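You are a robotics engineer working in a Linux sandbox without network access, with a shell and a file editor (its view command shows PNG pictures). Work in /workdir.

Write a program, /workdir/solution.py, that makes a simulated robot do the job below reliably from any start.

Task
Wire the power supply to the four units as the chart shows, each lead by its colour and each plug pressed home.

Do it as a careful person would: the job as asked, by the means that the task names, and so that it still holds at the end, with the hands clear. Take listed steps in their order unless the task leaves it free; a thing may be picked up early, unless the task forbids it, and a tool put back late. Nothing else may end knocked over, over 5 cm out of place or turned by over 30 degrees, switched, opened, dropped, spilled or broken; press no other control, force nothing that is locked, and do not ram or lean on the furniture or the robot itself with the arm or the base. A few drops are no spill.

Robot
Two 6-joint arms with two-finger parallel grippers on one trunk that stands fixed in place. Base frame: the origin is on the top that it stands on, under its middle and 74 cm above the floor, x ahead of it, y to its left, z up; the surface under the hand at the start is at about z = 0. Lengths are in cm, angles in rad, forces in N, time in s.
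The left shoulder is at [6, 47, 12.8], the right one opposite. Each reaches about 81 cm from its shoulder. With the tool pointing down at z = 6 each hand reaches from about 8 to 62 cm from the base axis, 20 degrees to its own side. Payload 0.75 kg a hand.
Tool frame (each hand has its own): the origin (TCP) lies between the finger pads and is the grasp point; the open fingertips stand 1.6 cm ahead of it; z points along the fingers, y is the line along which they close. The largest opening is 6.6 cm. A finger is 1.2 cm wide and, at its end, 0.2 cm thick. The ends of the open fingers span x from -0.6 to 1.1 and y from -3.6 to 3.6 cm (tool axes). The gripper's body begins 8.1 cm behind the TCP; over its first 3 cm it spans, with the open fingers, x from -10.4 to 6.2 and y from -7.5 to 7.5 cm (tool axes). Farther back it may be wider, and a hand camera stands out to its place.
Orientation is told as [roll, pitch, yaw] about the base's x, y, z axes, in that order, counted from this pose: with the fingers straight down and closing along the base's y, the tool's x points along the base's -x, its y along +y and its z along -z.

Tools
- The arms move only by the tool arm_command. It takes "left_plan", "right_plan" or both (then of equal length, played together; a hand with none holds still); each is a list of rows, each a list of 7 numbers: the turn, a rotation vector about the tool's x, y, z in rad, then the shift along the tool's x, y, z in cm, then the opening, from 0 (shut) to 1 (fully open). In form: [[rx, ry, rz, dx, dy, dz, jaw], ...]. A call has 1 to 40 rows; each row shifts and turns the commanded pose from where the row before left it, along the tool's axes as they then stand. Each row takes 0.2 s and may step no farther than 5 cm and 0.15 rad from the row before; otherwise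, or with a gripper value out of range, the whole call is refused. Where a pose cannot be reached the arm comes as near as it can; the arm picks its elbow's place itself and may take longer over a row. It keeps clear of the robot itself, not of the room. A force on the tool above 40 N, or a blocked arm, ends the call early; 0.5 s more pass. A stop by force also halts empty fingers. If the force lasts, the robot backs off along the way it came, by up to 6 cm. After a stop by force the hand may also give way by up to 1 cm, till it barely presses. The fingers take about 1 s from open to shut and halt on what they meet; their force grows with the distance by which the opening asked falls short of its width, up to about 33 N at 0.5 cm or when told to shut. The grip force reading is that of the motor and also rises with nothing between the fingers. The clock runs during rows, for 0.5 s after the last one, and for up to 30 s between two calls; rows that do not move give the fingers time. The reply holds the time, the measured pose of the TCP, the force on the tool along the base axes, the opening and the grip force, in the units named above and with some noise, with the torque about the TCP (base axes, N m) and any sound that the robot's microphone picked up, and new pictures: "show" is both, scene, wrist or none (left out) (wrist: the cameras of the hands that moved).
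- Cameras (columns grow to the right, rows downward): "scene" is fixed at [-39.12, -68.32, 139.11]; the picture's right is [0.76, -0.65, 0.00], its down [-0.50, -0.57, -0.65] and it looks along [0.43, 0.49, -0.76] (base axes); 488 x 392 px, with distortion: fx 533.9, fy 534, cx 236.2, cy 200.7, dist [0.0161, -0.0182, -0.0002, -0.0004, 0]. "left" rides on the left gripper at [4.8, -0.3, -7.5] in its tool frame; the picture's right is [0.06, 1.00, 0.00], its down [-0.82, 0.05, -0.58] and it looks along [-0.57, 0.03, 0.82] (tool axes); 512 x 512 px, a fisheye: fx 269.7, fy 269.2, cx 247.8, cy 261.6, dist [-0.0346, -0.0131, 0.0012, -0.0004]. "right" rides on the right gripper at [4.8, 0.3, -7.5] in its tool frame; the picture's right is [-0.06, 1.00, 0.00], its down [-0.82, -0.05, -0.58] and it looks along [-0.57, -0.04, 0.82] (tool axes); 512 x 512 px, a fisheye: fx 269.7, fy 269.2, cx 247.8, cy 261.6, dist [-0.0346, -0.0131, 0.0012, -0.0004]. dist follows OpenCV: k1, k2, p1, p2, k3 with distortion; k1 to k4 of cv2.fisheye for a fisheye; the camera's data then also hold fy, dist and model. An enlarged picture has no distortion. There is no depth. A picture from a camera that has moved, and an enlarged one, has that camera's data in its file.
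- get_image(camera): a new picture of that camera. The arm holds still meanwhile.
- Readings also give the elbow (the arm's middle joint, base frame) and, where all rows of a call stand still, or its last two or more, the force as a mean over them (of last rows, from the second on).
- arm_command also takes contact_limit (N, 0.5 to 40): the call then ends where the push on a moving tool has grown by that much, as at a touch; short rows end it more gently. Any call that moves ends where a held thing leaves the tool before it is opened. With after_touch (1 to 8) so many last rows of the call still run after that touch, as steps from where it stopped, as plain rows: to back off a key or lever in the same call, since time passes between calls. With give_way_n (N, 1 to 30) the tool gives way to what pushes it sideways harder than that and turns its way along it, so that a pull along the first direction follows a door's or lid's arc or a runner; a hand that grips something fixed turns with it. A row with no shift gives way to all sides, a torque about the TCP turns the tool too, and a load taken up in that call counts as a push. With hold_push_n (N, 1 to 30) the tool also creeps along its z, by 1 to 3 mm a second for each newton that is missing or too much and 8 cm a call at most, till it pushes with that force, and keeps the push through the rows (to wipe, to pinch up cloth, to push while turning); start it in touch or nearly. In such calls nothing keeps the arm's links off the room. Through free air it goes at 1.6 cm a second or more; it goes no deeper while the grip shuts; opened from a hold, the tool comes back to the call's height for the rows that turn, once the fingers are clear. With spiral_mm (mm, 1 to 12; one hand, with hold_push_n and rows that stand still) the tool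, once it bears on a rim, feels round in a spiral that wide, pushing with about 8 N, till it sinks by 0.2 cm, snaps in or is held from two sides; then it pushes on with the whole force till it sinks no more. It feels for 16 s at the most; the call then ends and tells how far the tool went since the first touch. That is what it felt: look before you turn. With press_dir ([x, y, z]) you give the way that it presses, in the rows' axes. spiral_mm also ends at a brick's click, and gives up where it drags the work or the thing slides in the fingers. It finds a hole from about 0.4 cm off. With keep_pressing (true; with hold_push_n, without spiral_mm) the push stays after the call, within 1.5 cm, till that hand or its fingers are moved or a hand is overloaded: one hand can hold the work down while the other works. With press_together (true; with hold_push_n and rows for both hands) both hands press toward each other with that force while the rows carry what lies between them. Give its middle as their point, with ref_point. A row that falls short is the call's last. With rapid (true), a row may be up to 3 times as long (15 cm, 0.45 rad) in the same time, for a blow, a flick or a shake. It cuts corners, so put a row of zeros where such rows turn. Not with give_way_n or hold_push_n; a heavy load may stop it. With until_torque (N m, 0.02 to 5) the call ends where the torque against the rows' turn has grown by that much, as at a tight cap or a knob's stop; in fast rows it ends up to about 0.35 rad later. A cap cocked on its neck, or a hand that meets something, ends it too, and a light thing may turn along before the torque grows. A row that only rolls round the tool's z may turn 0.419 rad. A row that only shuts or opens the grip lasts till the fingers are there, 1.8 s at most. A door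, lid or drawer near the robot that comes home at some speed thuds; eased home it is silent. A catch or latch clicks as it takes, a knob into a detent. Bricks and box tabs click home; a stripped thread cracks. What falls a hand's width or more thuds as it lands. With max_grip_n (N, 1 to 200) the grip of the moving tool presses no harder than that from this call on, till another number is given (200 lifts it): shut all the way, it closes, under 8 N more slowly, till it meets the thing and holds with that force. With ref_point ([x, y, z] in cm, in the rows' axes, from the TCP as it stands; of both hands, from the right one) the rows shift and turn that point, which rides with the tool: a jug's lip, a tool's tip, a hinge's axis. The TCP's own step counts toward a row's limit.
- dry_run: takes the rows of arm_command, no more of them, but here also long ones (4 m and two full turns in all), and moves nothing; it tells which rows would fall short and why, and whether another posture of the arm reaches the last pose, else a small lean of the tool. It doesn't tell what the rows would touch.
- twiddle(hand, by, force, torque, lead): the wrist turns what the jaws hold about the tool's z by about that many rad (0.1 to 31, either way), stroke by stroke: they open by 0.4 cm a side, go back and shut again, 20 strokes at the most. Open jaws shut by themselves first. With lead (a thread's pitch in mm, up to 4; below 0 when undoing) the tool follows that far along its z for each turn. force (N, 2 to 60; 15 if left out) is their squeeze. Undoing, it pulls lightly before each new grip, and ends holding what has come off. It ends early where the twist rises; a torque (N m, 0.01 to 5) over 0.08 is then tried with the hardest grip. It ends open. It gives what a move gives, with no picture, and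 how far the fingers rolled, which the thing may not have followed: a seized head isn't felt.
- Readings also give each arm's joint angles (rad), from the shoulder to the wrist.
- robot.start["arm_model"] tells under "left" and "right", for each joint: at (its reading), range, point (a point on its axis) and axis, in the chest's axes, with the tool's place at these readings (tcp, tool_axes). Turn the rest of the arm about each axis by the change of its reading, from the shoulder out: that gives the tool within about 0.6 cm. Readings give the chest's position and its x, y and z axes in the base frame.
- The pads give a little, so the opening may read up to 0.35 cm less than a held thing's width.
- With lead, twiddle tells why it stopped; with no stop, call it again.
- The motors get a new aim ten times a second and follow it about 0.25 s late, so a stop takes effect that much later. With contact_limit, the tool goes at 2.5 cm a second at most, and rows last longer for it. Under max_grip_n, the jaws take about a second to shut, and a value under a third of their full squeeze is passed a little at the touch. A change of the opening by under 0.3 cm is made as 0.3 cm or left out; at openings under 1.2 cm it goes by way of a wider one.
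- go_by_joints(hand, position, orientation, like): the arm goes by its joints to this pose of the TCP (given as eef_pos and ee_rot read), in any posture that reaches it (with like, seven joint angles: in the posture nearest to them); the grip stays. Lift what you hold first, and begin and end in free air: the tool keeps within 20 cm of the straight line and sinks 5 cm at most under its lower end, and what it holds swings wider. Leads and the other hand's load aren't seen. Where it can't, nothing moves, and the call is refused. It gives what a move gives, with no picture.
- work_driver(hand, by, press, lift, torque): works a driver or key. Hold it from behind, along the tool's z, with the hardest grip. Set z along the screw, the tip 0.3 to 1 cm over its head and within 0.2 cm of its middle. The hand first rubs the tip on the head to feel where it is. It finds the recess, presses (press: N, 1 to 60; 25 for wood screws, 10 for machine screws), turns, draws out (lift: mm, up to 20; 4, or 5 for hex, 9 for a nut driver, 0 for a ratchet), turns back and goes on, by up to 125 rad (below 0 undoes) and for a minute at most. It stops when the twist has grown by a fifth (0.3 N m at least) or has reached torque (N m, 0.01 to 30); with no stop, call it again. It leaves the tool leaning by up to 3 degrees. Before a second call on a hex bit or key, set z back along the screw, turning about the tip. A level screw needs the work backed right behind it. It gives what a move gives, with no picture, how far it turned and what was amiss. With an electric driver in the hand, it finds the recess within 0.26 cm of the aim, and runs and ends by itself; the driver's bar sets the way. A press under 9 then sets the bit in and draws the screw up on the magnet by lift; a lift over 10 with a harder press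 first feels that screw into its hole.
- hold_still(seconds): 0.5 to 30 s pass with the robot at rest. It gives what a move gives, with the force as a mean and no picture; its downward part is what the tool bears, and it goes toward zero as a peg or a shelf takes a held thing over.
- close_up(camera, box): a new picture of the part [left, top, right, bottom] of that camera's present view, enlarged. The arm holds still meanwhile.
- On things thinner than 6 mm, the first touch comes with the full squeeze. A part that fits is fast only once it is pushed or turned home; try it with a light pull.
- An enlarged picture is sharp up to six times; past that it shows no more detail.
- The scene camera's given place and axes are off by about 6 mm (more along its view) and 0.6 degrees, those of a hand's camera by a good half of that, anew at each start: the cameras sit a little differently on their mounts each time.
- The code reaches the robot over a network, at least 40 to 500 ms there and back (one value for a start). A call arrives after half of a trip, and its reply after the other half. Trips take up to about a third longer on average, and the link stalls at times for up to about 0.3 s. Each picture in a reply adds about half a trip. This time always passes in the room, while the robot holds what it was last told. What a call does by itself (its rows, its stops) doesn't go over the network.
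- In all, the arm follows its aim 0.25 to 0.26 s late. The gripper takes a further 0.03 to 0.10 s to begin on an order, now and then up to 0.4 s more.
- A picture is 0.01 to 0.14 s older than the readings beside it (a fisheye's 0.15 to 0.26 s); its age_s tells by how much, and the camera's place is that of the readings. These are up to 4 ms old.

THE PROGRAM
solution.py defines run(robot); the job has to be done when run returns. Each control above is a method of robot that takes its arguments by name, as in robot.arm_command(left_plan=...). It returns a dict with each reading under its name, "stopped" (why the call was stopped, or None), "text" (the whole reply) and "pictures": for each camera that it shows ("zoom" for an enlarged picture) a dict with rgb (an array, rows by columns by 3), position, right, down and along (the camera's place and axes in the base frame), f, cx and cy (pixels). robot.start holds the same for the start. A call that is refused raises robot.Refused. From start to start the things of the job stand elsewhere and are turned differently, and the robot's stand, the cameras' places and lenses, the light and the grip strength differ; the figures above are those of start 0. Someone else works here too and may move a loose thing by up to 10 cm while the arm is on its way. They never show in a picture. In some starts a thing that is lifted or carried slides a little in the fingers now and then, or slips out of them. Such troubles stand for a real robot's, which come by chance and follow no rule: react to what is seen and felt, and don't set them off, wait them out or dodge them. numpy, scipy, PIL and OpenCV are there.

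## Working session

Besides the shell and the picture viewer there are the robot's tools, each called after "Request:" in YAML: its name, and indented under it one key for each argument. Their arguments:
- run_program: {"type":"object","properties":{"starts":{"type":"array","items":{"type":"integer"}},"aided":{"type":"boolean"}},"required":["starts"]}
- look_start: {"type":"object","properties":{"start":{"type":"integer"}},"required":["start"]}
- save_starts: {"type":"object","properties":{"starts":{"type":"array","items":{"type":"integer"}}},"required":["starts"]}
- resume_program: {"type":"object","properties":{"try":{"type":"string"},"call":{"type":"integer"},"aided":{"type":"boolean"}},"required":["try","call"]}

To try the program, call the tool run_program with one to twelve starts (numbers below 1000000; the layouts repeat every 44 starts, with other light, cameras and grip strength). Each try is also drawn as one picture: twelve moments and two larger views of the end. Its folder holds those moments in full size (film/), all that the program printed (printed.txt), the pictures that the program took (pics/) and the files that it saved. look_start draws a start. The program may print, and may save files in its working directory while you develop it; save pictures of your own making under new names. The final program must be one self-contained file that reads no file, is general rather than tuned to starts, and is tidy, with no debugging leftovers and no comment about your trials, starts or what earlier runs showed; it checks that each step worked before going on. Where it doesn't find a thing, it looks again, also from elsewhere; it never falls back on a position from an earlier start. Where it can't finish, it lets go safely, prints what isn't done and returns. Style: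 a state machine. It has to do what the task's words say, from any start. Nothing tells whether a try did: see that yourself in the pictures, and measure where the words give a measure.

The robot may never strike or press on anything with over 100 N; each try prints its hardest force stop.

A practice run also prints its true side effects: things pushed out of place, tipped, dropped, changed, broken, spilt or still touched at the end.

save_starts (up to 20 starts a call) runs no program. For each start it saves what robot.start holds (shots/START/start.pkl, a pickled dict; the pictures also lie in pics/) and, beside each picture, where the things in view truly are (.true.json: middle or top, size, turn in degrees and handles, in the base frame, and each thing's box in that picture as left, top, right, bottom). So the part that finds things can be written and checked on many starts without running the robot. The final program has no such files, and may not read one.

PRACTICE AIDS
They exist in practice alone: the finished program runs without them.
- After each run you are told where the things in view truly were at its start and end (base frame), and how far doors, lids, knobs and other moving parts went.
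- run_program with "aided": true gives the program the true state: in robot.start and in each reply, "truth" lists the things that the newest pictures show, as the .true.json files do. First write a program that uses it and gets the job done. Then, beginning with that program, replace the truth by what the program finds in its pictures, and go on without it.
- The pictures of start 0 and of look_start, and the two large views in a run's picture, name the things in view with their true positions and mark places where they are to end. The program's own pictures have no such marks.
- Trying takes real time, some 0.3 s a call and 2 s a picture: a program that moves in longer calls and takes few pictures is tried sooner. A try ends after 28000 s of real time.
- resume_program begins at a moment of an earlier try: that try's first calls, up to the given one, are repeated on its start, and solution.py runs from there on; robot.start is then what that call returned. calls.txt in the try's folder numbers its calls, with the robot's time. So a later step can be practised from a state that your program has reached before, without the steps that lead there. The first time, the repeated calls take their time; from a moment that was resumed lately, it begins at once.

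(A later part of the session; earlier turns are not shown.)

```bash
cd /workdir && cat src/65_planner.py src/67_tactics.py src/70_arm.py
```

```text
# ---------------------------------------------------------------- planning for one arm

# A grasp's angle lies between the fingers and the plug's pin, which then points to the camera's side.
SEATING_ANGLES = rad([28, 36, 44, 52, 58, 64])
CARRYING_ANGLES = rad([40, 52, 70, 90, 105, -70, -90, -105])
FINGERTIP, PINCH_OPENING, FULL_OPENING, APPROACH = 1.6, 2.6, 6.6, 7.0
RELIEF_GRIP, HIGH_HOVER, TETHER = -1.93, 7.5, 20.0
Grasp = namedtuple("Grasp", "cost pose angle")


def stacked(poses):
    return np.array([pose.R for pose in poses]), np.array([pose.p for pose in poses])


def grasp_pose(plug, closing, angle):
    """The tool round the plug, closing about along the given line, as deep as what it rests on lets it go."""
    y = unit(closing - (closing @ plug.axis) * plug.axis)
    if abs(plug.axis[2]) < 0.6 and abs(y[2]) < 0.2:
        flat = unit(np.cross(UP, plug.axis))
        y = flat * np.sign(flat @ y)
    z = np.cos(angle) * plug.axis + np.sin(angle) * np.cross(plug.axis, y)
    R = np.column_stack([np.cross(y, z), y, z])
    middle = plug.at(-0.15)
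    lowest = middle[2] - plug.floor + min(-0.6 * R[2, 0], 0.8 * R[2, 0]) - abs(y[2]) * PINCH_OPENING / 2
    depth = np.clip((lowest + 0.1) / max(-z[2], 0.1), 0.0, 0.55)
    return Pose(R, middle - (FINGERTIP - depth) * z)


def lying_grasp(angle):
    """The grasp of a plug that lies on the table at the origin, pointing along x, and that plug as it is held."""
    plug = Plug(BODY_RADIUS * UP, [1, 0, 0])
    pose = grasp_pose(plug, np.array([0, -np.sign(angle), 0]), angle)
    return pose, plug.moved(pose.inverse())


def held_by_relief(angle):
    """The plug in the tool's frame with the fingertips round its strain relief, where they bear on its shoulder."""
    axis = np.array([np.sin(angle), 0.0, np.cos(angle)])
    return Plug(np.array([0.45, 0.0, 1.3]) - RELIEF_GRIP * axis, axis)


def seating_pose(held, plug, turned):
    """The tool's pose, near the axes turned, that puts the held plug (tool frame) where plug is."""
    R = turn_onto(turned @ held.axis, plug.axis) @ turned
    return Pose(R, plug.centre - R @ held.centre)


def cord_side(R):
    """The level direction in which the cord leaves a hand that holds a plug with its pin to the camera's side."""
    return unit(np.cross(R[..., 1], UP))


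def winding_cost(angle):
    """A cord that is drawn this far round from the cord's side wraps the fingers and hides the pin."""
    return np.clip((np.abs(angle) - rad(60)) / rad(40), 0, 4) ** 2


def carrying_cost(anchor, start, start_side, end, end_side):
    """The cost of the winding that a cord tied at anchor gets on the direct way from start to end."""
    swing = wrapped(heading_of(anchor - end) - heading_of(anchor - start))
    wound = wrapped(heading_of(anchor - start) - heading_of(start_side)) + swing \
        - wrapped(heading_of(end_side) - heading_of(start_side))
    return winding_cost(wound) + 0.3 * winding_cost(swing)


class Planner:
    """Rates tool poses and ways between them for one arm; the lower a cost the better, inf is impossible."""

    def __init__(self, room, kinematics):
        self.room, self.kinematics = room, kinematics

    def strain(self, R, p):
        q, _, _, spare = self.kinematics.solve(R, p)
        to_limit = np.minimum(q - self.kinematics.low, self.kinematics.high - q).min(axis=-1)
        slack = np.stack([(spare - 1.2) / 6, (to_limit - 0.08) / 0.3, (q[..., 4] - 0.2) / 0.4])
        return np.where(slack.min(axis=0) > 0, np.sum(np.clip(1 - slack, 0, 1) ** 2, axis=0), np.inf)

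    def _balls(self, R, p, opening, held):
        balls = hand_balls(opening, held)
        _, elbow, wrist, _ = self.kinematics.solve(R, p)
        forearm = wrist[:, None] + np.array([0.2, 0.4, 0.6, 0.8])[:, None] * (elbow - wrist)[:, None]
        centres = np.concatenate([p[:, None] + np.einsum("nij,bj->nbi", R, balls[:, :3]), forearm], axis=1)
        return centres, np.r_[balls[:, 3], [FOREARM_RADIUS] * 4]

    def clearance(self, R, p, opening, held=None, but=None):
        """How far the hand stays from hard things; the fingers' ends alone may reach the table or the base's top."""
        centres, radii = self._balls(R, p, opening, held)
        centres[..., 2] += np.where(radii < 1.0, np.where(centres[..., 2] > TOP, 0.5, 0.0), 0.0)
        above = centres[..., 2] + np.where(radii < 1.0, 1.0, 0.0)
        return (np.minimum(self.room.distance(centres, but), above) - radii).min(axis=1)

    def brushing(self, R, p, opening, cords):
        """Roughly how many cm of the cords the hand would push aside."""
        raised = np.concatenate([cord[cord[:, 2] > 1.5] for cord in cords] + [np.zeros((0, 3))])
        if not len(raised):
            return np.zeros(len(p))
        centres, radii = self._balls(R, p, opening, None)
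        gaps = (cdist(centres.reshape(-1, 3), raised).reshape(len(p), -1, len(raised)) - radii[:, None]).min(axis=1)
        return np.clip(1 - gaps / 2, 0, 1.5).sum(axis=1)

    def cost(self, R, p, opening=PINCH_OPENING, cords=(), but=None, room=0.25):
        total = self.strain(R, p)
        able = np.isfinite(total)
        if able.any():
            spare = self.clearance(R[able], p[able], opening, but=but) - room
            total[able] += np.where(spare > 0, 1 / (0.3 + np.clip(spare, 0, 3)), np.inf) \
                + 0.15 * self.brushing(R[able], p[able], opening, cords)
        return total

    def _with_access(self, R, p, shifts, cords, but):
        """The cost of poses that the hand also has to reach from the shifted ones."""
        costs = self.cost(R, p, cords=cords, but=but)
        for shift in shifts:
            able = np.isfinite(costs)
            if able.any():
                costs[able] += 0.3 * self.cost(R[able], (p + shift)[able], cords=cords, but=but)
        return costs

    def grasp_costs(self, R, p, but=None):
        return self._with_access(R, p, (-APPROACH * R[..., 2], 5 * UP), self.room.cords(), but)

    def lying_costs(self, places, headings, angle):
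        """The cost of that grasp for plugs lying at the places."""
        pose, spins = lying_grasp(angle)[0], turns_about(UP, headings)
        return self.grasp_costs(spins @ pose.R, places + spins @ pose.p)

    def grasps(self, plug, angles):
        """The best grasp of the plug at each of the angles that has one."""
        flat, other = across(plug.axis)
        closings = [np.cos(a) * flat + np.sin(a) * other for a in np.arange(24) * np.pi / 12]
        found = []
        for angle in angles:
            poses = [grasp_pose(plug, closing, angle) for closing in closings]
            R, p = stacked(poses)
            depth = FINGERTIP - np.sum((plug.centre - p) * R[..., 2], axis=1)
            lowest = p[:, 2] + FINGERTIP * R[:, 2, 2] - np.abs(R[:, 2, 1]) * PINCH_OPENING / 2
            usable = (lowest > plug.floor - 0.2) & (depth > -0.1) & (R[:, 2, 2] < -0.35)
            costs = np.where(usable, self.grasp_costs(R, p, plug.centre) + 2 * np.abs(R[:, 2, 1]), np.inf)
            if np.isfinite(costs.min()):
                found.append(Grasp(costs.min(), poses[costs.argmin()], angle))
        return found

    def seatings(self, number, held, partner=None):
        """Costs, axes and places of the tool, all round the socket, with the held plug pressed home."""
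        home = self.room.home(number)
        R = turns_about(UP, np.arange(36) * np.pi / 18) @ turn_onto(held.axis, -UP)
        p = home.centre - R @ held.centre
        cords = self.room.cords() + ([] if partner is None else [cord_between(home, self.room.home(partner))])
        return self._with_access(R, p, (HIGH_HOVER * UP, -APPROACH * R[..., 2]), cords, home.centre), R, p

    def _leg(self, start, end, style):
        """Tool poses from start to end: straight, by the joints, or straight but turned as by the joints."""
        q0, q1 = (self.kinematics.solve(pose.R, pose.p)[0] for pose in (start, end))
        offset = start.offset_to(end)
        count = int(max(norm(offset[:3]) / 3, norm(offset[3:]) / 0.13,
                        0 if style == "straight" else np.abs(q1 - q0).max() / 0.13)) + 1
        shares = np.arange(1, count + 1) / count
        if style == "straight":
            return [start.nudged(offset * share) for share in shares]
        swung = [self.kinematics.forward(q0 + (q1 - q0) * share)[0] for share in shares[:-1]] + [end]
        if style == "joints":
            return swung
        return [Pose(pose.R, start.p + offset[:3] * share) for pose, share in zip(swung, shares)]

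    def _raised(self, R, p, height):
        """The pose lifted to that height, and drawn in toward the shoulder where the arm is too short for that."""
        if height <= p[2]:
            return Pose(R, p)
        p = np.array([p[0], p[1], height])
        lacking = max(0.0, 2.5 - self.kinematics.solve(R, p)[3])
        return Pose(R, p + 1.5 * lacking * unit((self.kinematics.shoulder - p) * [1, 1, 0]))

    def _ways(self, start, goal, heights):
        """Ways that rise to one of the heights, cross and come down; the hand may turn while it rises."""
        clear = start.shifted(4 * UP)
        for height, style in itertools.product(heights, ("straight", "turned", "joints")):
            first, last = self._raised(start.R, start.p, height), self._raised(goal.R, goal.p, height)
            ending = self._leg(last, goal, "straight")
            yield self._leg(start, first, "straight") + self._leg(first, last, style) + ending
            if height > clear.p[2] + 4:
                for R in (goal.R, turn_onto(start.R[:, 2], -UP) @ start.R):
                    first = self._raised(R, start.p, height)
                    yield self._leg(start, clear, "straight") + self._leg(clear, first, style) \
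                        + self._leg(first, last, style) + ending

    def route(self, start, goal, opening, held=None, anchor=None, heights=(0, 13, 18, 24, 30, 36)):
        """The best free way from start to goal, with the held plug's cord tied at anchor; None if there is none."""
        ends = self.clearance(*stacked([start, goal]), opening, held)
        cords, best, least = self.room.cords(), None, np.inf
        for poses in self._ways(start, goal, heights):
            R, p = stacked([start] + poses)
            q, _, _, spare = self.kinematics.solve(R, p)
            if (spare[1:].min() < 0.8 or q[1:, 4].min() < 0.12 or np.abs(np.diff(q, axis=0)).max() > 0.45
                    or np.any(q[1:] < self.kinematics.low + 0.05) or np.any(q[1:] > self.kinematics.high - 0.05)):
                continue
            needed = np.minimum(1.2, np.minimum(ends[0] + 0.1 * norm(p - start.p, axis=1),
                                                ends[1] + 0.1 * norm(p - goal.p, axis=1)) - 0.4)
            gaps = self.clearance(R, p, opening, held)
            if np.any(gaps < needed):
                continue
            cost = 0.1 * len(poses) + 0.06 * np.sum(np.clip(4 - gaps, 0, 4) ** 2) \
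                + 0.25 * self.brushing(R, p, opening, cords).sum()
            if anchor is not None:
                stretch = norm(p + R @ held.at(RELIEF_END) - anchor, axis=1)
                if stretch.max() > max(TETHER + 3, stretch[0] + 0.5):
                    continue
                cost += np.clip(stretch - TETHER + 1, 0, None).sum()
                wound = wrapped(heading_of(anchor - p) - heading_of(held.axis[0] * cord_side(R)))
                cost += winding_cost(np.unwrap(wound)).max()
            if cost < least:
                best, least = poses, cost
        return best

    def viewpoints(self, start, target, distance, mount, taken=(), pitches=(42, 20, 0, -20)):
        """Costs and tool poses that show target from that far, unlike the sight lines taken; the handiest first."""
        sight = np.array([-np.sin(rad(18)), 0.0, np.cos(rad(18))])
        R = np.array([tool_axes(yaw, pitch) for yaw in np.arange(12) * np.pi / 6 for pitch in rad(pitches)])
        eyes = target - distance * R @ sight
        p = eyes - R @ mount.p
        now = self.kinematics.solve(start.R, start.p)[0]
        costs = self.cost(R, p, FULL_OPENING, self.room.cords() * 4, room=2.0) \
            + 0.4 * np.abs(self.kinematics.solve(R, p)[0] - now).max(axis=1) + 0.02 * norm(p - start.p, axis=1) \
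            + 3 * np.array([behind_blocks(self.room.calibration.base(), eye, target) for eye in eyes])
        for line in taken:
            costs += 6 * np.clip(1 - angle_between(target - eyes, line) / rad(35), 0, 1)
        return [(costs[k], Pose(R[k], p[k])) for k in np.argsort(costs) if np.isfinite(costs[k])]


# ---------------------------------------------------------------- planning for a lead

# With one plug held upright this high its twin hangs free, or just reaches the table; it hangs this far aside.
HANG_HEIGHT, TOUCHDOWN_HEIGHT, HANG_ASIDE = 31.0, 19.0, 6.0
RELAY_COST = 7.0
Plan = namedtuple("Plan", "cost side plug grasp socket spot")
Delivery = namedtuple("Delivery", "cost seat hang landing")


def awkwardness(angle):
    """Grasps near this angle give the hand's camera the best view of pin and socket."""
    return ((angle - rad(48)) / rad(16)) ** 2


class Tactics:
    """Decides which arm takes which plug of a lead, and whether to a socket or first to a handier spot."""

    def __init__(self, room, colour, sockets):
        self.room, self.colour, self.sockets = room, colour, sockets
        self.open = [number for number in sockets if number not in room.seated]
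        self.kinematics = room.calibration.kinematics
        self.cleared, self.spots = room.supposing(colour, []), {}
        self.landings = {number: self._landings(number) for number in self.open if len(self.open) == 2}

    def _partner(self, number):
        return sum(self.sockets) - number

    def _twin(self, plug):
        return next((other for other in self.room.plugs(self.colour) if other is not plug), None)

    def _crowding(self, places):
        """The cost of letting a plug lie at each of the places."""
        free = self.cleared.distance(places + BODY_RADIUS * UP)
        cost = 4 * np.clip(1 - (free - 3) / 4, 0, 1) ** 2 + 3 * np.clip(1 - self.cleared.to_cords(places) / 5, 0, 1)
        return np.where((free > 3) & (places[:, 0] > 5), cost, np.inf)

    def _seatings(self, planner, number, held):
        partner = self._partner(number)
        return planner.seatings(number, held, partner if partner in planner.room.seated else None)

    def _readiness(self, room, places, headings, numbers):
        """The cost of getting a plug that lies so into one of the sockets, straight away or by way of a relay."""
        best = np.full(len(places), 20.0)
        for planner in (Planner(room, kinematics) for kinematics in self.kinematics.values()):
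            for angle in SEATING_ANGLES[2:]:
                grasping = planner.lying_costs(places, headings, angle) + awkwardness(angle)
                for number in numbers:
                    costs, R, p = self._seatings(planner, number, lying_grasp(angle)[1])
                    if self._partner(number) in room.seated:
                        costs = costs + carrying_cost(room.socket(self._partner(number)), places[:, None],
                                                      -level(headings)[:, None], p, cord_side(R))
                    best = np.minimum(best, grasping + costs.min(axis=-1))
            for angle in rad([90, -90]):
                best = np.minimum(best, planner.lying_costs(places, headings, angle) + RELAY_COST)
        return best

    def _landings(self, number):
        """The best spots for the twin while the first plug goes into that socket, and their costs."""
        bearings, reach = np.tile(np.arange(24) * np.pi / 12, 2), np.repeat([13.0, 15.5], 24)
        spots = self.room.socket(number) * [1, 1, 0] + reach[:, None] * level(bearings)
        costs = self._crowding(spots)
        free = np.isfinite(costs)
        skews = rad([-50, -25, 0, 25, 50])
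        ready = self._readiness(self.room.supposing(self.colour, [], number), np.repeat(spots[free], 5, axis=0),
                                (bearings[free, None] + skews).ravel(), [self._partner(number)])
        costs[free] += 0.6 * ready.reshape(-1, 5).mean(axis=1)
        best = np.argsort(costs)[:12]
        return spots[best], costs[best]

    def delivery(self, side, tool, held, number, aside):
        """The best tool pose for seating the held plug and, if its twin hangs from it, for letting that down."""
        planner = Planner(self.cleared, self.kinematics[side])
        costs, R, p = self._seatings(planner, number, held)
        if len(self.open) == 1:
            costs += carrying_cost(self.room.socket(self._partner(number)), tool.p, cord_side(tool.R), p, cord_side(R))
        best = np.argsort(costs)[:18]
        if len(self.open) == 1 or not np.isfinite(costs[best[0]]):
            return Delivery(costs[best[0]], Pose(R[best[0]], p[best[0]]), None, None)
        spots, spot_costs = self.landings[number]
        k, j = (grid.ravel() for grid in np.meshgrid(best, np.arange(len(spots))))
        hang = spots[j] - R[k] @ (held.centre + HANG_ASIDE * aside)
        total = costs[k] + spot_costs[j] + 0.3 * sum(planner.cost(R[k], hang + height * UP, room=2.0)
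                                                     for height in (HANG_HEIGHT, TOUCHDOWN_HEIGHT))
        total += winding_cost(wrapped(heading_of(spots[j] - p[k]) - heading_of(cord_side(R[k]))))
        n = np.argmin(total)
        return Delivery(total[n], Pose(R[k[n]], p[k[n]]), Pose(R[k[n]], hang[n]), spots[j[n]])

    def aside(self, plug, tool):
        """The way from the plug across to its twin, in the axes of the tool that holds it."""
        twin = self._twin(plug)
        way = np.zeros(3) if twin is None else twin.centre - plug.centre
        return unit(way - (way @ plug.axis) * plug.axis) @ tool.R

    def _grasps(self, angles):
        for side, plug in itertools.product(SIDES, self.room.loose[self.colour]):
            for grasp in Planner(self.room, self.kinematics[side]).grasps(plug, angles):
                yield side, plug, grasp

    def direct_plans(self):
        plans = []
        for (side, plug, grasp), number in itertools.product(list(self._grasps(SEATING_ANGLES)), self.open):
            held = plug.moved(grasp.pose.inverse())
            delivery = self.delivery(side, grasp.pose, held, number, self.aside(plug, grasp.pose))
            cost = grasp.cost + awkwardness(grasp.angle) + delivery.cost
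            plans.append(Plan(cost, side, plug, grasp, number, None))
        return [plan for plan in plans if np.isfinite(plan.cost)]

    def _spots(self, plug):
        """Places and headings within the cord's easy reach, and the cost of laying the plug down so."""
        twin = self._twin(plug)
        anchor = (twin or plug).centre * [1, 1, 0]
        grid = np.meshgrid(np.arange(24) * np.pi / 12, [9.0, 12.0, 15.0, 18.0], rad([-75, -50, -25, 0, 25, 50, 75]))
        bearings, reach, skews = (values.ravel() for values in grid)
        places, headings = anchor + reach[:, None] * level(bearings), bearings + skews
        costs = self._crowding(places) + 0.04 * norm(places - plug.centre, axis=1) + 0.3 * np.abs(skews) \
            + 0.3 * angle_between(level(headings), plug.axis)
        best = np.argsort(costs)[:min(300, np.isfinite(costs).sum())]
        places, headings, costs = places[best], headings[best], costs[best]
        return places, headings, costs + self._readiness(self.cleared, places, headings, self.open)

    def resting_place(self, side, plug, angle):
        """The cost of the best spot for laying down a plug that is grasped at that angle, and the plug lying there."""
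        if plug not in self.spots:
            self.spots[plug] = self._spots(plug)
        places, headings, costs = self.spots[plug]
        costs = costs + Planner(self.cleared, self.kinematics[side]).lying_costs(places, headings, angle)
        if not np.isfinite(costs).any():
            return np.inf, None
        k = np.argmin(costs)
        return costs[k], Plug(places[k] + BODY_RADIUS * UP, level(headings[k]))

    def relay_plans(self):
        plans = []
        for side, plug, grasp in self._grasps(CARRYING_ANGLES):
            cost, spot = self.resting_place(side, plug, grasp.angle)
            plans += [] if spot is None else [Plan(grasp.cost + cost, side, plug, grasp, None, spot)]
        return plans


# ---------------------------------------------------------------- moving an arm

class Setback(Exception):
    """A step did not come off as planned."""


def reading_of(reply, side):
    R = Rotation.from_euler("xyz", reply[side + "_ee_rot"]).as_matrix() @ FINGERS_DOWN
    return Pose(R, reply[side + "_eef_pos"])


def row_between(start, end, jaw):
    step = start.inverse() @ end
    return [float(value) for value in (*rotvec_of(step.R), *step.p, jaw)]


class Arm:
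    """Moves one arm to true poses. aim is the commanded pose, which the soft joints trail."""

    def __init__(self, cell, side):
        self.cell, self.side = cell, side
        self.kinematics = cell.calibration.kinematics[side]
        self.planner = Planner(cell.room, self.kinematics)
        self.aim, self.aim_is_sure = self.reading(), True
        self.jaw = min(1.0, self.opening() / FULL_OPENING)
        self.held = None

    def reading(self):
        return reading_of(self.cell.reply, self.side)

    def joints(self):
        return np.array(self.cell.reply[self.side + "_joint angles"])[JOINTS]

    def opening(self):
        return self.cell.reply[self.side + "_opening"]

    def push(self):
        """The upward force on the tool, friction included."""
        return self.cell.reply[self.side + "_contact_force"][2]

    def tool(self):
        return self.cell.calibration.tool(self.side, self.reading(), self.joints())

    def plug(self):
        return self.held.moved(self.tool())

    def grasp_angle(self):
        return np.arctan2(self.held.axis[0], self.held.axis[2])

    def _aim_for(self, pose):
        q = self.kinematics.solve(pose.R, pose.p)[0] - self.cell.calibration.offsets(self.side)
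        return self.kinematics.forward(q)[0]

    def _command(self, rows, **options):
        self.cell.reply = self.cell.robot.arm_command(**{self.side + "_plan": rows}, **options)
        self.jaw = rows[-1][6]
        if self.cell.reply["stopped"] or "out of reach" in self.cell.reply["text"]:
            self.aim, self.aim_is_sure = self.reading(), False
            raise Setback(f"the {self.side} arm was stopped")

    def _follow(self, aims, opening=None, stride=4.0, rest=0):
        """Commands the aims in turn, in rows of at most stride that ease in and out."""
        jaw = self.jaw if opening is None else opening / FULL_OPENING
        aims = [self.aim] + aims
        offsets = np.array([a.offset_to(b) for a, b in zip(aims, aims[1:])])
        lengths = np.maximum(norm(offsets[:, :3], axis=1) / stride, norm(offsets[:, 3:], axis=1) / 0.14) + 1e-6
        marks = np.r_[0, np.cumsum(lengths)]
        pace = np.ones(int(marks[-1]) + 1) if marks[-1] < 2 else np.r_[0.5, np.ones(int(marks[-1])), 0.5]
        steps = [self.aim]
        for mark in np.cumsum(pace) / pace.sum() * marks[-1]:
            k = min(np.searchsorted(marks, mark) - 1, len(lengths) - 1)
            steps.append(aims[k].nudged(offsets[k] * (mark - marks[k]) / lengths[k]))
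        steps += [steps[-1]] * rest
        for first in range(0, len(steps) - 1, 40):
            part = steps[first:first + 41]
            self.aim = part[-1]
            self._command([row_between(a, b, jaw) for a, b in zip(part, part[1:])])

    def nudge(self, shift, spin=(0, 0, 0), opening=None, stride=1.0):
        """Shifts and turns the commanded pose (base axes)."""
        self._follow([self.aim.nudged(np.r_[shift, spin])], opening, stride)

    def steer(self, pose, gain=1.0, stride=1.5):
        """Moves the commanded pose by what the tool still lacks of pose."""
        offset = gain * self.tool().offset_to(pose)
        self.nudge(offset[:3], offset[3:], stride=stride)

    def glide(self, pose, opening=None, stride=3.0, rest=0):
        """Goes straight to pose, without regard to the room."""
        self._follow([self._aim_for(pose)], opening, stride, rest)

    def travel(self, pose, opening=None, stride=4.0, rest=0, **limits):
        """Goes to pose by a free way."""
        self._regain_aim()
        width = self.opening() if opening is None else max(opening, self.opening())
        way = self.planner.route(self.tool(), pose, width, self.held, **limits)
        if way is None:
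            raise Setback(f"the {self.side} arm has no free way")
        self._follow([self._aim_for(step) for step in way], opening, stride, rest)
        if norm(self.tool().p - pose.p) > 4:
            raise Setback(f"the {self.side} arm fell short")

    def grip(self, opening):
        self._command([[0.0] * 6 + [opening / FULL_OPENING]])

    def holds_plug(self):
        return self.jaw == 0 and 0.95 < self.opening() < 1.35

    def reckoning(self, view):
        """Takes places as the view shows them to where the arm's own readings put them."""
        return self.tool() @ self.cell.calibration.mount(self.side) @ view.pose.inverse()

    def relax(self):
        """Takes the commanded pose back to where the tool is, so that it no longer presses."""
        if not self.aim_is_sure:
            try:
                self._command([[0.0] * 3 + (-0.15 * UP @ self.tool().R).tolist() + [self.jaw]] * 4, contact_limit=0.5)
            except Setback:
                return
        self._follow([self.reading()], stride=0.5)

    def lean(self, more, offset):
        """Presses down by so many newtons more while the commanded pose also moves by offset."""
        step = offset + self.kinematics.give(self.joints(), -more * UP)
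        self.nudge(step[:3], step[3:], stride=0.5)

    def bear_down(self, over, force, lowest):
        """Presses down with that force, kept plumb over that pose, unless the tool sinks to the height lowest."""
        for _ in range(5):
            lacking = force - self.push()
            if self.tool().p[2] < lowest or lacking < 2.0:
                return
            self.lean(min(lacking, 6.5), 0.8 * self.tool().offset_to(over) * [1, 1, 0, 1, 1, 1])

    def _regain_aim(self):
        """Names the commanded pose outright where a stop has reset it or the wrist has flipped over."""
        read = self.reading()
        q = self.kinematics.solve(read.R, read.p)[0]
        if self.aim_is_sure and np.abs(q - self.joints()).max() < 0.5:
            return
        try:
            self.cell.reply = self.cell.robot.go_by_joints(
                hand=self.side, position=read.p.tolist(), like=np.insert(q, 2, 0.0).tolist(),
                orientation=Rotation.from_matrix(read.R @ FINGERS_DOWN).as_euler("xyz").tolist())
            self.aim, self.aim_is_sure = read, True
        except self.cell.robot.Refused:
            pass
```

```bash
cd /workdir && cat src/75_cell.py src/40_plug.py; sed -n 1,70p src/30_base.py
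```

```text
# ---------------------------------------------------------------- the robot and what it sees

class Cell:
    """The two arms, their cameras, the running calibration and the room."""

    def __init__(self, robot):
        self.robot, self.reply = robot, robot.start
        start = robot.start
        chest = Pose(Rotation.from_matrix(np.array(start["chest axes"]).T).as_matrix(), start["chest position"])
        kinematics = {side: Kinematics(start["arm_model"][side], chest) for side in SIDES}
        mounts = {side: reading_of(start, side).inverse() @ View(start["pictures"][side]).pose for side in SIDES}
        self.calibration = Calibration(kinematics, mounts)
        self.room = Room(self.calibration)
        self.arms = {side: Arm(self, side) for side in SIDES}
        self.finder = BaseFinder()

    def _hand_view(self, arm, picture, light=None):
        mount = self.calibration.mount(arm.side)
        view = View(picture, mount, arm.opening(), light)
        view.pose = arm.tool() @ mount
        return view

    def first_picture(self, arm):
        return self._hand_view(arm, self.robot.start["pictures"][arm.side])

    def picture(self, arm):
        return self._hand_view(arm, self.robot.get_image(camera=arm.side)["pictures"][arm.side])

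    def look(self, arm):
        """A new picture from the arm's camera, placed by the base where that shows in it."""
        view = self.picture(arm)
        view.marks = self._sight_base(arm, view)
        if not view.marks and self._marks_due(view) >= 12 and self._seek_base(view, 13.0, 30):
            view.marks = self._sight_base(arm, view)
        return view

    def _marks_due(self, view):
        marks = self.calibration.base()(np.c_[self.finder.marks[:, :2], np.full(len(self.finder.marks), TOP)])
        distance = norm(marks - view.pose.p, axis=1)
        return np.sum(view.shows(marks) & (distance < 36) & (view.pose.p[2] - TOP > 0.3 * distance))

    def _sight_base(self, arm, view):
        """Corrects the calibration and the view's pose by the base's print; returns how many marks agree."""
        calibration, read, q = self.calibration, arm.reading(), arm.joints()
        expected, _, cov = calibration.expect(arm.side, read, q)
        spread = 2 * np.sqrt(np.diag(cov)) + np.r_[[0.2] * 3, rad([0.5] * 3)]
        unsure = spread[3:].max() > rad(2.5)
        camera, marks, cov = self.finder.locate(view, expected, spread, reach=4.0 if unsure else 1.5,
                                                yaws=rad([-6, -3, 0, 3, 6] if unsure else [0]),
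                                                tilts=rad([-3, 0, 3] if unsure else [0]))
        if len(marks) < (7 if unsure else 4):
            return 0
        if not calibration.observe(arm.side, read, q, camera, cov):
            if len(marks) < 8:
                return 0
            calibration.place_base(calibration.base(), 1.5)
            if not calibration.observe(arm.side, read, q, camera, cov):
                return 0
        view.pose = calibration.base() @ camera
        return len(marks)

    def find_base(self, arm, view):
        """Searches the whole bench ahead of the robot for the base, whose units face the robot."""
        self.calibration.place_base(Pose(turn(UP * rad(-90)), [32.0, 5.0, 0.0]), 25.0)
        return self._seek_base(view, 25.0, 24) and self._sight_base(arm, view) > 0

    def _seek_base(self, view, reach, swing):
        """Searches the view for the base within reach and swing (degrees) of where it was thought to be."""
        prior = self.calibration.base().inverse() @ view.pose
        camera, marks, _ = self.finder.locate(view, prior, np.r_[[2.0] * 3, rad([4] * 3)], reach, enough=12,
                                              yaws=rad(np.arange(-swing, swing + 1, 3)), tilts=rad([-3, 0, 3]))
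        if len(marks) < 10:
            return False
        base = view.pose @ camera.inverse()
        self.calibration.place_base(Pose(base.R, base(UP * TOP)), 3.0)
        return True

    def close_up(self, arm, view, point, radius):
        """An enlarged picture of what lies within radius of point; the arm has not moved since view."""
        half = np.clip(view.focal[0] * radius / norm(point - view.pose.p), 42, 110)
        middle = np.clip(view.pixels(point), half, view.size - 1 - half)
        box = [int(value) for value in (*(middle - half), *(middle + half))]
        zoom = self._hand_view(arm, self.robot.close_up(camera=arm.side, box=box)["pictures"]["zoom"], view.light)
        zoom.pose, zoom.marks = view.pose, view.marks
        return zoom

    def viewpoints(self, arm, target, distance, **options):
        return arm.planner.viewpoints(arm.tool(), target, distance, self.calibration.mount(arm.side), **options)

    def visit(self, arm, viewpoints):
        """Looks from the cheapest of the viewpoints that the arm has a free way to; None if there is none."""
        for _, pose in sorted(viewpoints, key=lambda pair: pair[0])[:4]:
            if arm.planner.route(arm.tool(), pose, FULL_OPENING) is not None:
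                arm.travel(pose, FULL_OPENING)
                return self.look(arm)
        return None

    def look_round(self, arm, target, distance, count=2):
        """Views of target along different lines of sight."""
        views = []
        for _ in range(count):
            view = self.visit(arm, self.viewpoints(arm, target, distance, taken=[target - v.pose.p for v in views]))
            if view is not None:
                views.append(view)
        return views


# ---------------------------------------------------------------- plugs

# The plug's profile: places along it, counted from its middle toward the pin, and radii.
PIN = np.array([(2.27, 0.157), (2.105, 0.272), (1.345, 0.272)])
BODY = np.array([(1.345, 0.562), (1.227, 0.639), (-1.106, 0.639), (-1.33, 0.528)])
RELIEF = np.array([(-1.33, 0.392), (-2.27, 0.282)])
CORD = np.array([(-2.27, 0.18), (-3.2, 0.18)])
PIN_TIP, BODY_FRONT, BODY_REAR, RELIEF_END = PIN[0, 0], BODY[0, 0], BODY[-1, 0], RELIEF[-1, 0]
BODY_RADIUS, CORD_RADIUS, HOME_DEPTH = BODY[1, 1], CORD[0, 1], PIN_TIP - BODY_FRONT

# Where the outline is sampled: along the sides, and at angles (degrees) round each chamfered end.
SIDE_SAMPLES = np.array([(along, BODY_RADIUS) for along in np.linspace(-1.0, 1.1, 8)]
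                        + [(along, np.interp(-along, -RELIEF[:, 0], RELIEF[:, 1])) for along in (-1.75, -2.1)]
                        + [(along, PIN[1, 1]) for along in (1.75, 1.95)])
END_SAMPLES = [(PIN[0], PIN[1], (15, 35, 55, 72, 85)), (BODY[0], BODY[1], (25, 45, 62, 80)),
               (BODY[3], BODY[2], (12, 25, 45, 62)), (RELIEF[1], RELIEF[1], (40,))]


class Plug:
    """A plug's middle and the direction in which its pin points."""

    def __init__(self, centre, axis, score=0.0):
        self.centre, self.axis, self.score = np.array(centre, float), unit(axis), score

    def at(self, along):
        return self.centre + np.multiply.outer(along, self.axis)

    def moved(self, pose):
        return Plug(pose(self.centre), pose.R @ self.axis, self.score)

    def swung(self, rotvec, pivot):
        axis = turn(rotvec) @ self.axis
        return Plug(self.at(pivot) - pivot * axis, axis)

    @property
    def tip(self):
        return self.at(PIN_TIP)

    @property
    def floor(self):
        """The height of whatever the plug rests on."""
        return max(0.0, min(self.centre[2] - BODY_RADIUS, self.tip[2]))

    def settled(self, eye):
        """A plug that seems to float just over the table, moved down onto it along the line of sight from eye."""
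        if abs(self.axis[2]) > 0.25 or not BODY_RADIUS < self.centre[2] < 1.3:
            return self
        sight = self.centre - eye
        return Plug(self.centre + sight * (BODY_RADIUS - self.centre[2]) / sight[2], self.axis, self.score)


def plug_outline(centres, axes, eye):
    """Points on each plug's outline as seen from eye, their outward directions, and which part colour from none."""
    c, a = centres[:, None], axes[:, None]
    sight = unit(c - eye)
    facing = np.sum(sight * a, axis=2)
    side = unit(np.cross(a, sight))
    along, radii = np.vstack([SIDE_SAMPLES, SIDE_SAMPLES * [1, -1]]).T
    points, normals = [c + along[:, None] * a + radii[:, None] * side], [np.sign(radii)[:, None] * side]
    coloured = [(along < BODY_FRONT) & ((along > BODY_REAR) | (np.abs(facing) < 0.7))]
    for (end, rim), (start, radius), angles in END_SAMPLES:
        angles = rad(np.r_[angles, 180 - np.array(angles)])[:, None]
        sight = unit(c + end * a - eye)
        ahead = np.sign(end) * unit(a - np.sum(a * sight, axis=2, keepdims=True) * sight)
        outward = np.cos(angles) * side + np.sin(angles) * ahead
        lengthwise = np.sum(outward * a, axis=2, keepdims=True)
        radial = outward - lengthwise * a
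        on_face = np.abs(lengthwise * (end - start)) > norm(radial, axis=2, keepdims=True) * (radius - rim)
        points.append(c + np.where(on_face, end, start) * a + np.where(on_face, rim, radius) * unit(radial))
        normals.append(outward)
        off_middle = np.abs(np.sum((points[-1] - c) * side, axis=2))
        coloured.append((off_middle > 0.3) | (facing > -0.1) if end == BODY_FRONT else off_middle > 0.45)
    return tuple(np.concatenate(parts, axis=1) for parts in (points, normals, coloured))


def behind_blocks(base, eye, points):
    """Whether the machine base stands between eye and each point."""
    start = base.local(eye)
    way = (base.local(points) - start)[..., None, None, :] + 1e-9
    cuts = (BLOCKS + [[0.1], [-0.1]] - start) / way
    enter, leave = cuts.min(axis=-2).max(axis=-1), cuts.max(axis=-2).min(axis=-1)
    return np.any((enter < leave) & (enter > 0) & (enter < 1), axis=-1)


class Guesses:
    """Plug poses to be refined, trusted to within swing and, at pivot, shift (a length, or three as columns)."""

    def __init__(self, plugs, shift, swing, pivot=0.0):
        self.pivot, self.places = pivot, np.array([plug.at(pivot) for plug in plugs])
        self.axes = np.array([plug.axis for plug in plugs])
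        self.sideways = np.array([across(axis) for axis in self.axes])
        self.trust = np.linalg.inv(block_diag(np.dot(shift, np.eye(3)), swing, swing)).T
        self.x = np.zeros((len(plugs), 5))

    def poses(self, change=0.0):
        x = self.x + change
        axes = unit(self.axes + np.einsum("nk,nkj->nj", x[:, 3:], self.sideways))
        return self.places + x[:, :3] - self.pivot * axes, axes

    def improve(self, misses, weight):
        """One damped Gauss-Newton step; misses(centres, axes) gives a row for each guess."""
        r = misses(*self.poses())
        slope = np.stack([(misses(*self.poses(0.02 * step)) - r) / 0.02 for step in np.eye(5)], axis=2)
        prior = self.trust @ self.trust.T
        normal = np.einsum("nk,nki,nkj->nij", weight, slope, slope) + prior + np.diag([2, 2, 2, 6, 6])
        step = np.linalg.solve(normal, (np.einsum("nk,nki,nk->ni", weight, slope, r) + self.x @ prior)[..., None])
        self.x -= step[..., 0] / np.maximum(1, np.abs(step[..., 0] / [1, 1, 1, 0.35, 0.35]).max(axis=1, keepdims=True))


def fit_edges(view, guesses):
    """The guess that comes to lie best on the edges in an enlarged view, pin included; its score is their strength."""
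    image = np.sqrt(cv2.GaussianBlur(view.rgb.astype(np.float32), (0, 0), 1.0) + 4)
    steps = np.arange(-12, 12.1, 0.5)
    for softness in (5, 4, 3, 2, 2, 1.5, 1.2, 1, 1, 1):
        points, normals, _ = plug_outline(*guesses.poses(), view.pose.p)
        pixels = view.pixels(points)
        normals = unit(view.pixels(points + 0.01 * normals) - pixels)
        lines = pixels[:, :, None] + steps[:, None] * normals[:, :, None]
        profiles = view.sample(image, lines.reshape(len(points), -1, 2)).reshape(*lines.shape[:3], 3)
        rise = norm(profiles[:, :, 4:] - profiles[:, :, :-4], axis=-1)
        rise *= (rise >= ndimage.maximum_filter1d(rise, 7, axis=-1)) \
            & np.all((lines > 0) & (lines < view.size - 1), axis=(2, 3))[..., None]
        strength = rise / (rise + 0.6) / (1 + (steps[2:-2] / (1.5 * softness)) ** 2)
        edges = pixels + steps[2:-2][strength.argmax(axis=-1), None] * normals

        def misses(centres, axes):
            return np.sum((view.pixels(plug_outline(centres, axes, view.pose.p)[0]) - edges) * normals, axis=-1)

        guesses.improve(misses, strength.max(axis=-1) / softness ** 2)
    return max(map(Plug, *guesses.poses(), strength.max(axis=-1).mean(axis=1)), key=lambda plug: plug.score)


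class PlugFinder:
    """Fits the plug's shape to the patches of one colour in views of an unchanged scene."""

    def __init__(self, views, colour, base):
        self.views, self.colour, self.base = views, colour, base

    def _seen(self, view, points):
        return view.shows(points) & ~behind_blocks(self.base, view.pose.p, points)

    def would_show(self, plug):
        return any(norm(plug.centre - view.pose.p) < 40 and self._seen(view, plug.at(np.array([-2.0, 0.0, 1.5]))).all()
                   for view in self.views)

    def _misses(self, centres, axes):
        """How far each outline point lies from the patch's edge, and the plug under the table, in expected errors."""
        misses = []
        for view in self.views:
            points = plug_outline(centres, axes, view.pose.p)[0]
            pixels = view.pixels(points)
            depth = ndimage.map_coordinates(view.colour_depth(self.colour), np.moveaxis(pixels[..., ::-1], -1, 0),
                                            order=1, mode="nearest") + 0.4
            scale = view.focal[0] / norm(points - view.pose.p, axis=2)
            misses.append(depth / np.hypot(0.6, 0.025 * scale))
        lowest = centres[:, 2:] + np.minimum(PIN_TIP * axes[:, 2:] - 0.1, -BODY_RADIUS + 0.05)
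        return np.concatenate(misses + [np.minimum(lowest, 0) / 0.15], axis=1)

    def _usable(self, centres, axes):
        outlines = [plug_outline(centres, axes, view.pose.p) for view in self.views]
        return np.concatenate([coloured & self._seen(view, points)
                               for view, (points, _, coloured) in zip(self.views, outlines)], axis=1)

    def fit(self, guesses):
        """The guess that comes to agree best with the patches."""
        for softness in (12, 10, 8, 6, 5, 4, 3, 3, 2, 2, 2, 2):
            weight = self._usable(*guesses.poses()) / (1 + (self._misses(*guesses.poses())[:, :-1] / softness) ** 2)
            guesses.improve(self._misses, np.c_[weight, np.ones(len(weight))])
        return max(map(self.rated, map(Plug, *guesses.poses())), key=lambda plug: plug.score)

    def sharpen(self, plug, shift=0.4):
        """The plug as the edges in the first view place it; the patches tell little of its lean toward the camera."""
        view = self.views[0]
        sight = unit(plug.at(BODY_FRONT) - view.pose.p)
        hinge = unit(np.cross(plug.axis, sight))
        guesses = [plug.swung(hinge * angle, BODY_FRONT).moved(Pose(p=far * sight))
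                   for angle in rad(np.arange(-24, 25, 4)) for far in (-0.3, 0.0, 0.3)]
        sharp = fit_edges(view, Guesses(guesses, shift, 0.3, BODY_FRONT))
        return Plug(sharp.centre, sharp.axis, plug.score) if sharp.score > 0.36 else plug

    def rated(self, plug):
        """The plug, scored 1 where its silhouette and the patches agree in full and 0 or less where they do not."""
        u, v = across(plug.axis)
        angles = np.linspace(0, 2 * np.pi, 16, endpoint=False)[:, None]
        circle = np.cos(angles) * u + np.sin(angles) * v
        grid = np.stack(np.meshgrid(*[np.linspace(-3.2, 3.2, 65)] * 2), axis=-1)
        errors, weights = [], []
        for view in self.views:
            sight = plug.centre - view.pose.p
            plane = np.array(across(unit(sight)))
            shape = np.zeros(grid.shape[:2], np.uint8)
            for part in (BODY, RELIEF, CORD):
                rays = np.concatenate([plug.at(along) + radius * circle for along, radius in part]) - view.pose.p
                flat = (rays @ plane.T) * (sight @ sight / np.maximum(rays @ sight, 1e-3))[:, None]
                corners = np.round(np.clip(flat + 3.2, -50, 50) * 160).astype(np.int32)
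                cv2.fillConvexPoly(shape, cv2.convexHull(corners), 1, shift=4)
                if part is RELIEF:
                    solid = shape.copy()
            near = cv2.dilate(solid, cv2.getStructuringElement(cv2.MORPH_ELLIPSE, (11, 11))) > 0
            points = plug.centre + grid[near] @ plane
            seen = self._seen(view, points)
            depth = (view.sample(view.colour_depth(self.colour), view.pixels(points), -9) + 0.4) \
                * norm(sight) / view.focal[0]
            inside = shape[near] > 0
            wrong = np.clip(np.where(inside, -depth - 0.04, depth) / 0.06, 0, 1) * np.where(inside, 1, 1.5)
            errors.append(wrong[seen].sum() / solid.sum())
            weights.append(np.sum(seen & inside) / solid.sum())
        return Plug(plug.centre, plug.axis, 1 - (sum(errors) + 0.03) / (sum(weights) + 0.03))

    def search(self):
        """All plugs that the views agree on, the surest first."""
        heights = np.arange(0.65, 9.5, 0.35)
        starts = []
        for view in self.views:
            for pixel, size in zip(*view.blobs(self.colour)):
                points = np.array([view.on_plane(pixel, height) for height in heights])
                thickness = (size + 0.4) * norm(points - view.pose.p, axis=1) / view.focal[0]
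                agreement = -4 * np.abs(thickness - BODY_RADIUS) - 0.02 * heights
                for other in self.views:
                    depth = other.sample(other.colour_depth(self.colour), other.pixels(points), -9)
                    agreement += self._seen(other, points) * np.clip(
                        depth * norm(points - other.pose.p, axis=1) / other.focal[0], -0.6, 0.6)
                k = np.argmax(agreement)
                if 0.38 < thickness[k] < 1.1:
                    starts.append((agreement[k], points[k]))
        headings = np.arange(8) * np.pi / 4
        axes = [-UP] + [[np.cos(heading), np.sin(heading), -dip] for heading in headings for dip in (0, 1)]
        tried, plugs = [], []
        for _, start in sorted(starts, key=lambda pair: -pair[0]):
            if len(tried) < 8 and all(norm(start - point) > 1.1 for point in tried + [p.centre for p in plugs]):
                tried.append(start)
                plugs.append(self.fit(Guesses([Plug(start, axis) for axis in axes], 2.0, 3.0)))
        found = []
        for plug in sorted(plugs, key=lambda plug: -plug.score):
            if plug.score > 0.6 and all(norm(plug.centre - other.centre) > 1.15 for other in found):
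                found.append(plug)
        return found


# ---------------------------------------------------------------- the machine base

# Its own frame: x runs from socket A to socket D, y from the units to the supply, z up from the table.
TOP = 4.6
COLUMNS = np.array([-9.9, -3.3, 3.3, 9.9])
SUPPLY_ROW, UNIT_ROW = 5.5, -3.9
SOCKETS = np.array([(x, y, TOP) for y in (SUPPLY_ROW, UNIT_ROW) for x in COLUMNS])
SOCKET_NAMES = ["A", "B", "C", "D", "PUMP", "BRUSH", "LAMP", "HEATER"]
UNIT_LABEL_HEIGHTS = [1.16, 0.96, 1.18, 0.82]
BLOCKS = np.array([[(-13.5, 2.5, 0), (13.5, 9.0, TOP)], [(-14.2, -9.8, 0), (14.2, 9.8, 1.1)]]
                  + [[(x - 2.7, -8.7, 0), (x + 2.7, -1.3, TOP)] for x in COLUMNS])
FACE_LOW, FACE_HIGH = np.array([-15.0, -10.5]), np.array([15.0, 10.5])
FINE, COARSE = 20, 6
LETTER_WIDTHS = dict(zip("ABCDEHLMOPRSTUVWY24 ", (72, 72, 72, 72, 67, 72, 61, 83, 78, 67, 72, 67, 61, 72, 67, 94,
                                                  67, 56, 56, 28)))


def lettering(text, size):
    """Ink cover of text in bold capitals, stretched to fill size = (columns, rows)."""
    font, letters = ImageFont.load_default(100), []
    for letter in text:
        cell = np.zeros((72, LETTER_WIDTHS[letter]), np.uint8)
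        if letter != " ":
            sheet = Image.new("L", (160, 160))
            ImageDraw.Draw(sheet).text((20, 10), letter, fill=255, font=font, stroke_width=3)
            left, right = (2, 2) if letter in "ATVWY" else (4, 4) if letter in "COS24" else (7, 4)
            cell[:, left:-right] = sheet.crop(sheet.getbbox()).resize((cell.shape[1] - left - right, 72))
        letters.append(cell)
    strip = Image.fromarray(np.hstack(letters))
    return np.asarray(strip.crop(strip.getbbox()).resize(size, Image.BOX), np.float32) / 255


def draw_top_face():
    """The brightness of the base's top plane as printed, and the marks on it (middle, half size)."""
    scale = 5 * FINE
    face = np.full(((FACE_HIGH - FACE_LOW) * scale).astype(int)[::-1], 0.8, np.float32)
    marks = []

    def cell(x, y):
        return int(round((x - FACE_LOW[0]) * scale)), int(round((FACE_HIGH[1] - y) * scale))

    def write(text, x, y, width, height, shade, pieces):
        (u0, v0), (u1, v1) = cell(x - width / 2, y + height / 2), cell(x + width / 2, y - height / 2)
        ink = lettering(text, (u1 - u0, v1 - v0))
        face[v0:v1, u0:u1] += ink * (shade - face[v0:v1, u0:u1])
        for k in range(pieces):
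            middle = x + width * ((k + 0.5) / pieces - 0.5)
            marks.append((middle, y, width / pieces / 2 + 0.15, height / 2 + 0.2))

    cv2.rectangle(face, cell(*BLOCKS[0, 0, :2]), cell(*BLOCKS[0, 1, :2]), 1.0, -1)
    write("POWER SUPPLY  24 V", 0.0, 8.23, 10.46, 0.7, 0.2, 4)
    for k, x in enumerate(COLUMNS):
        dark = k % 2 == 0
        cv2.rectangle(face, cell(*BLOCKS[2 + k, 0, :2]), cell(*BLOCKS[2 + k, 1, :2]), 0.4 if dark else 1.1, -1)
        write(SOCKET_NAMES[k], x - 1.99, 5.51, 1.54, 1.68, 0.2, 1)
        write(SOCKET_NAMES[4 + k], x + 0.01, -7.31, 4.65, UNIT_LABEL_HEIGHTS[k], 1.5 if dark else 0.2, 3)
    for x, y, _ in SOCKETS:
        cv2.circle(face, cell(x, y), int(0.4 * scale), 0.9, -1)
        cv2.circle(face, cell(x, y), int(0.33 * scale), 0.25, -1)
        marks.append((x, y, 0.7, 0.7))
    return face, np.array(marks)


def detail(image, free):
    """Local contrast of a brightness image; zero where it is not free."""
    weight = free.astype(np.float32)
    shade = np.log(image + 0.03 * np.mean(image) + 1e-3) * weight
    surround = cv2.GaussianBlur(shade, (0, 0), 4) / (cv2.GaussianBlur(weight, (0, 0), 4) + 1e-3)
```

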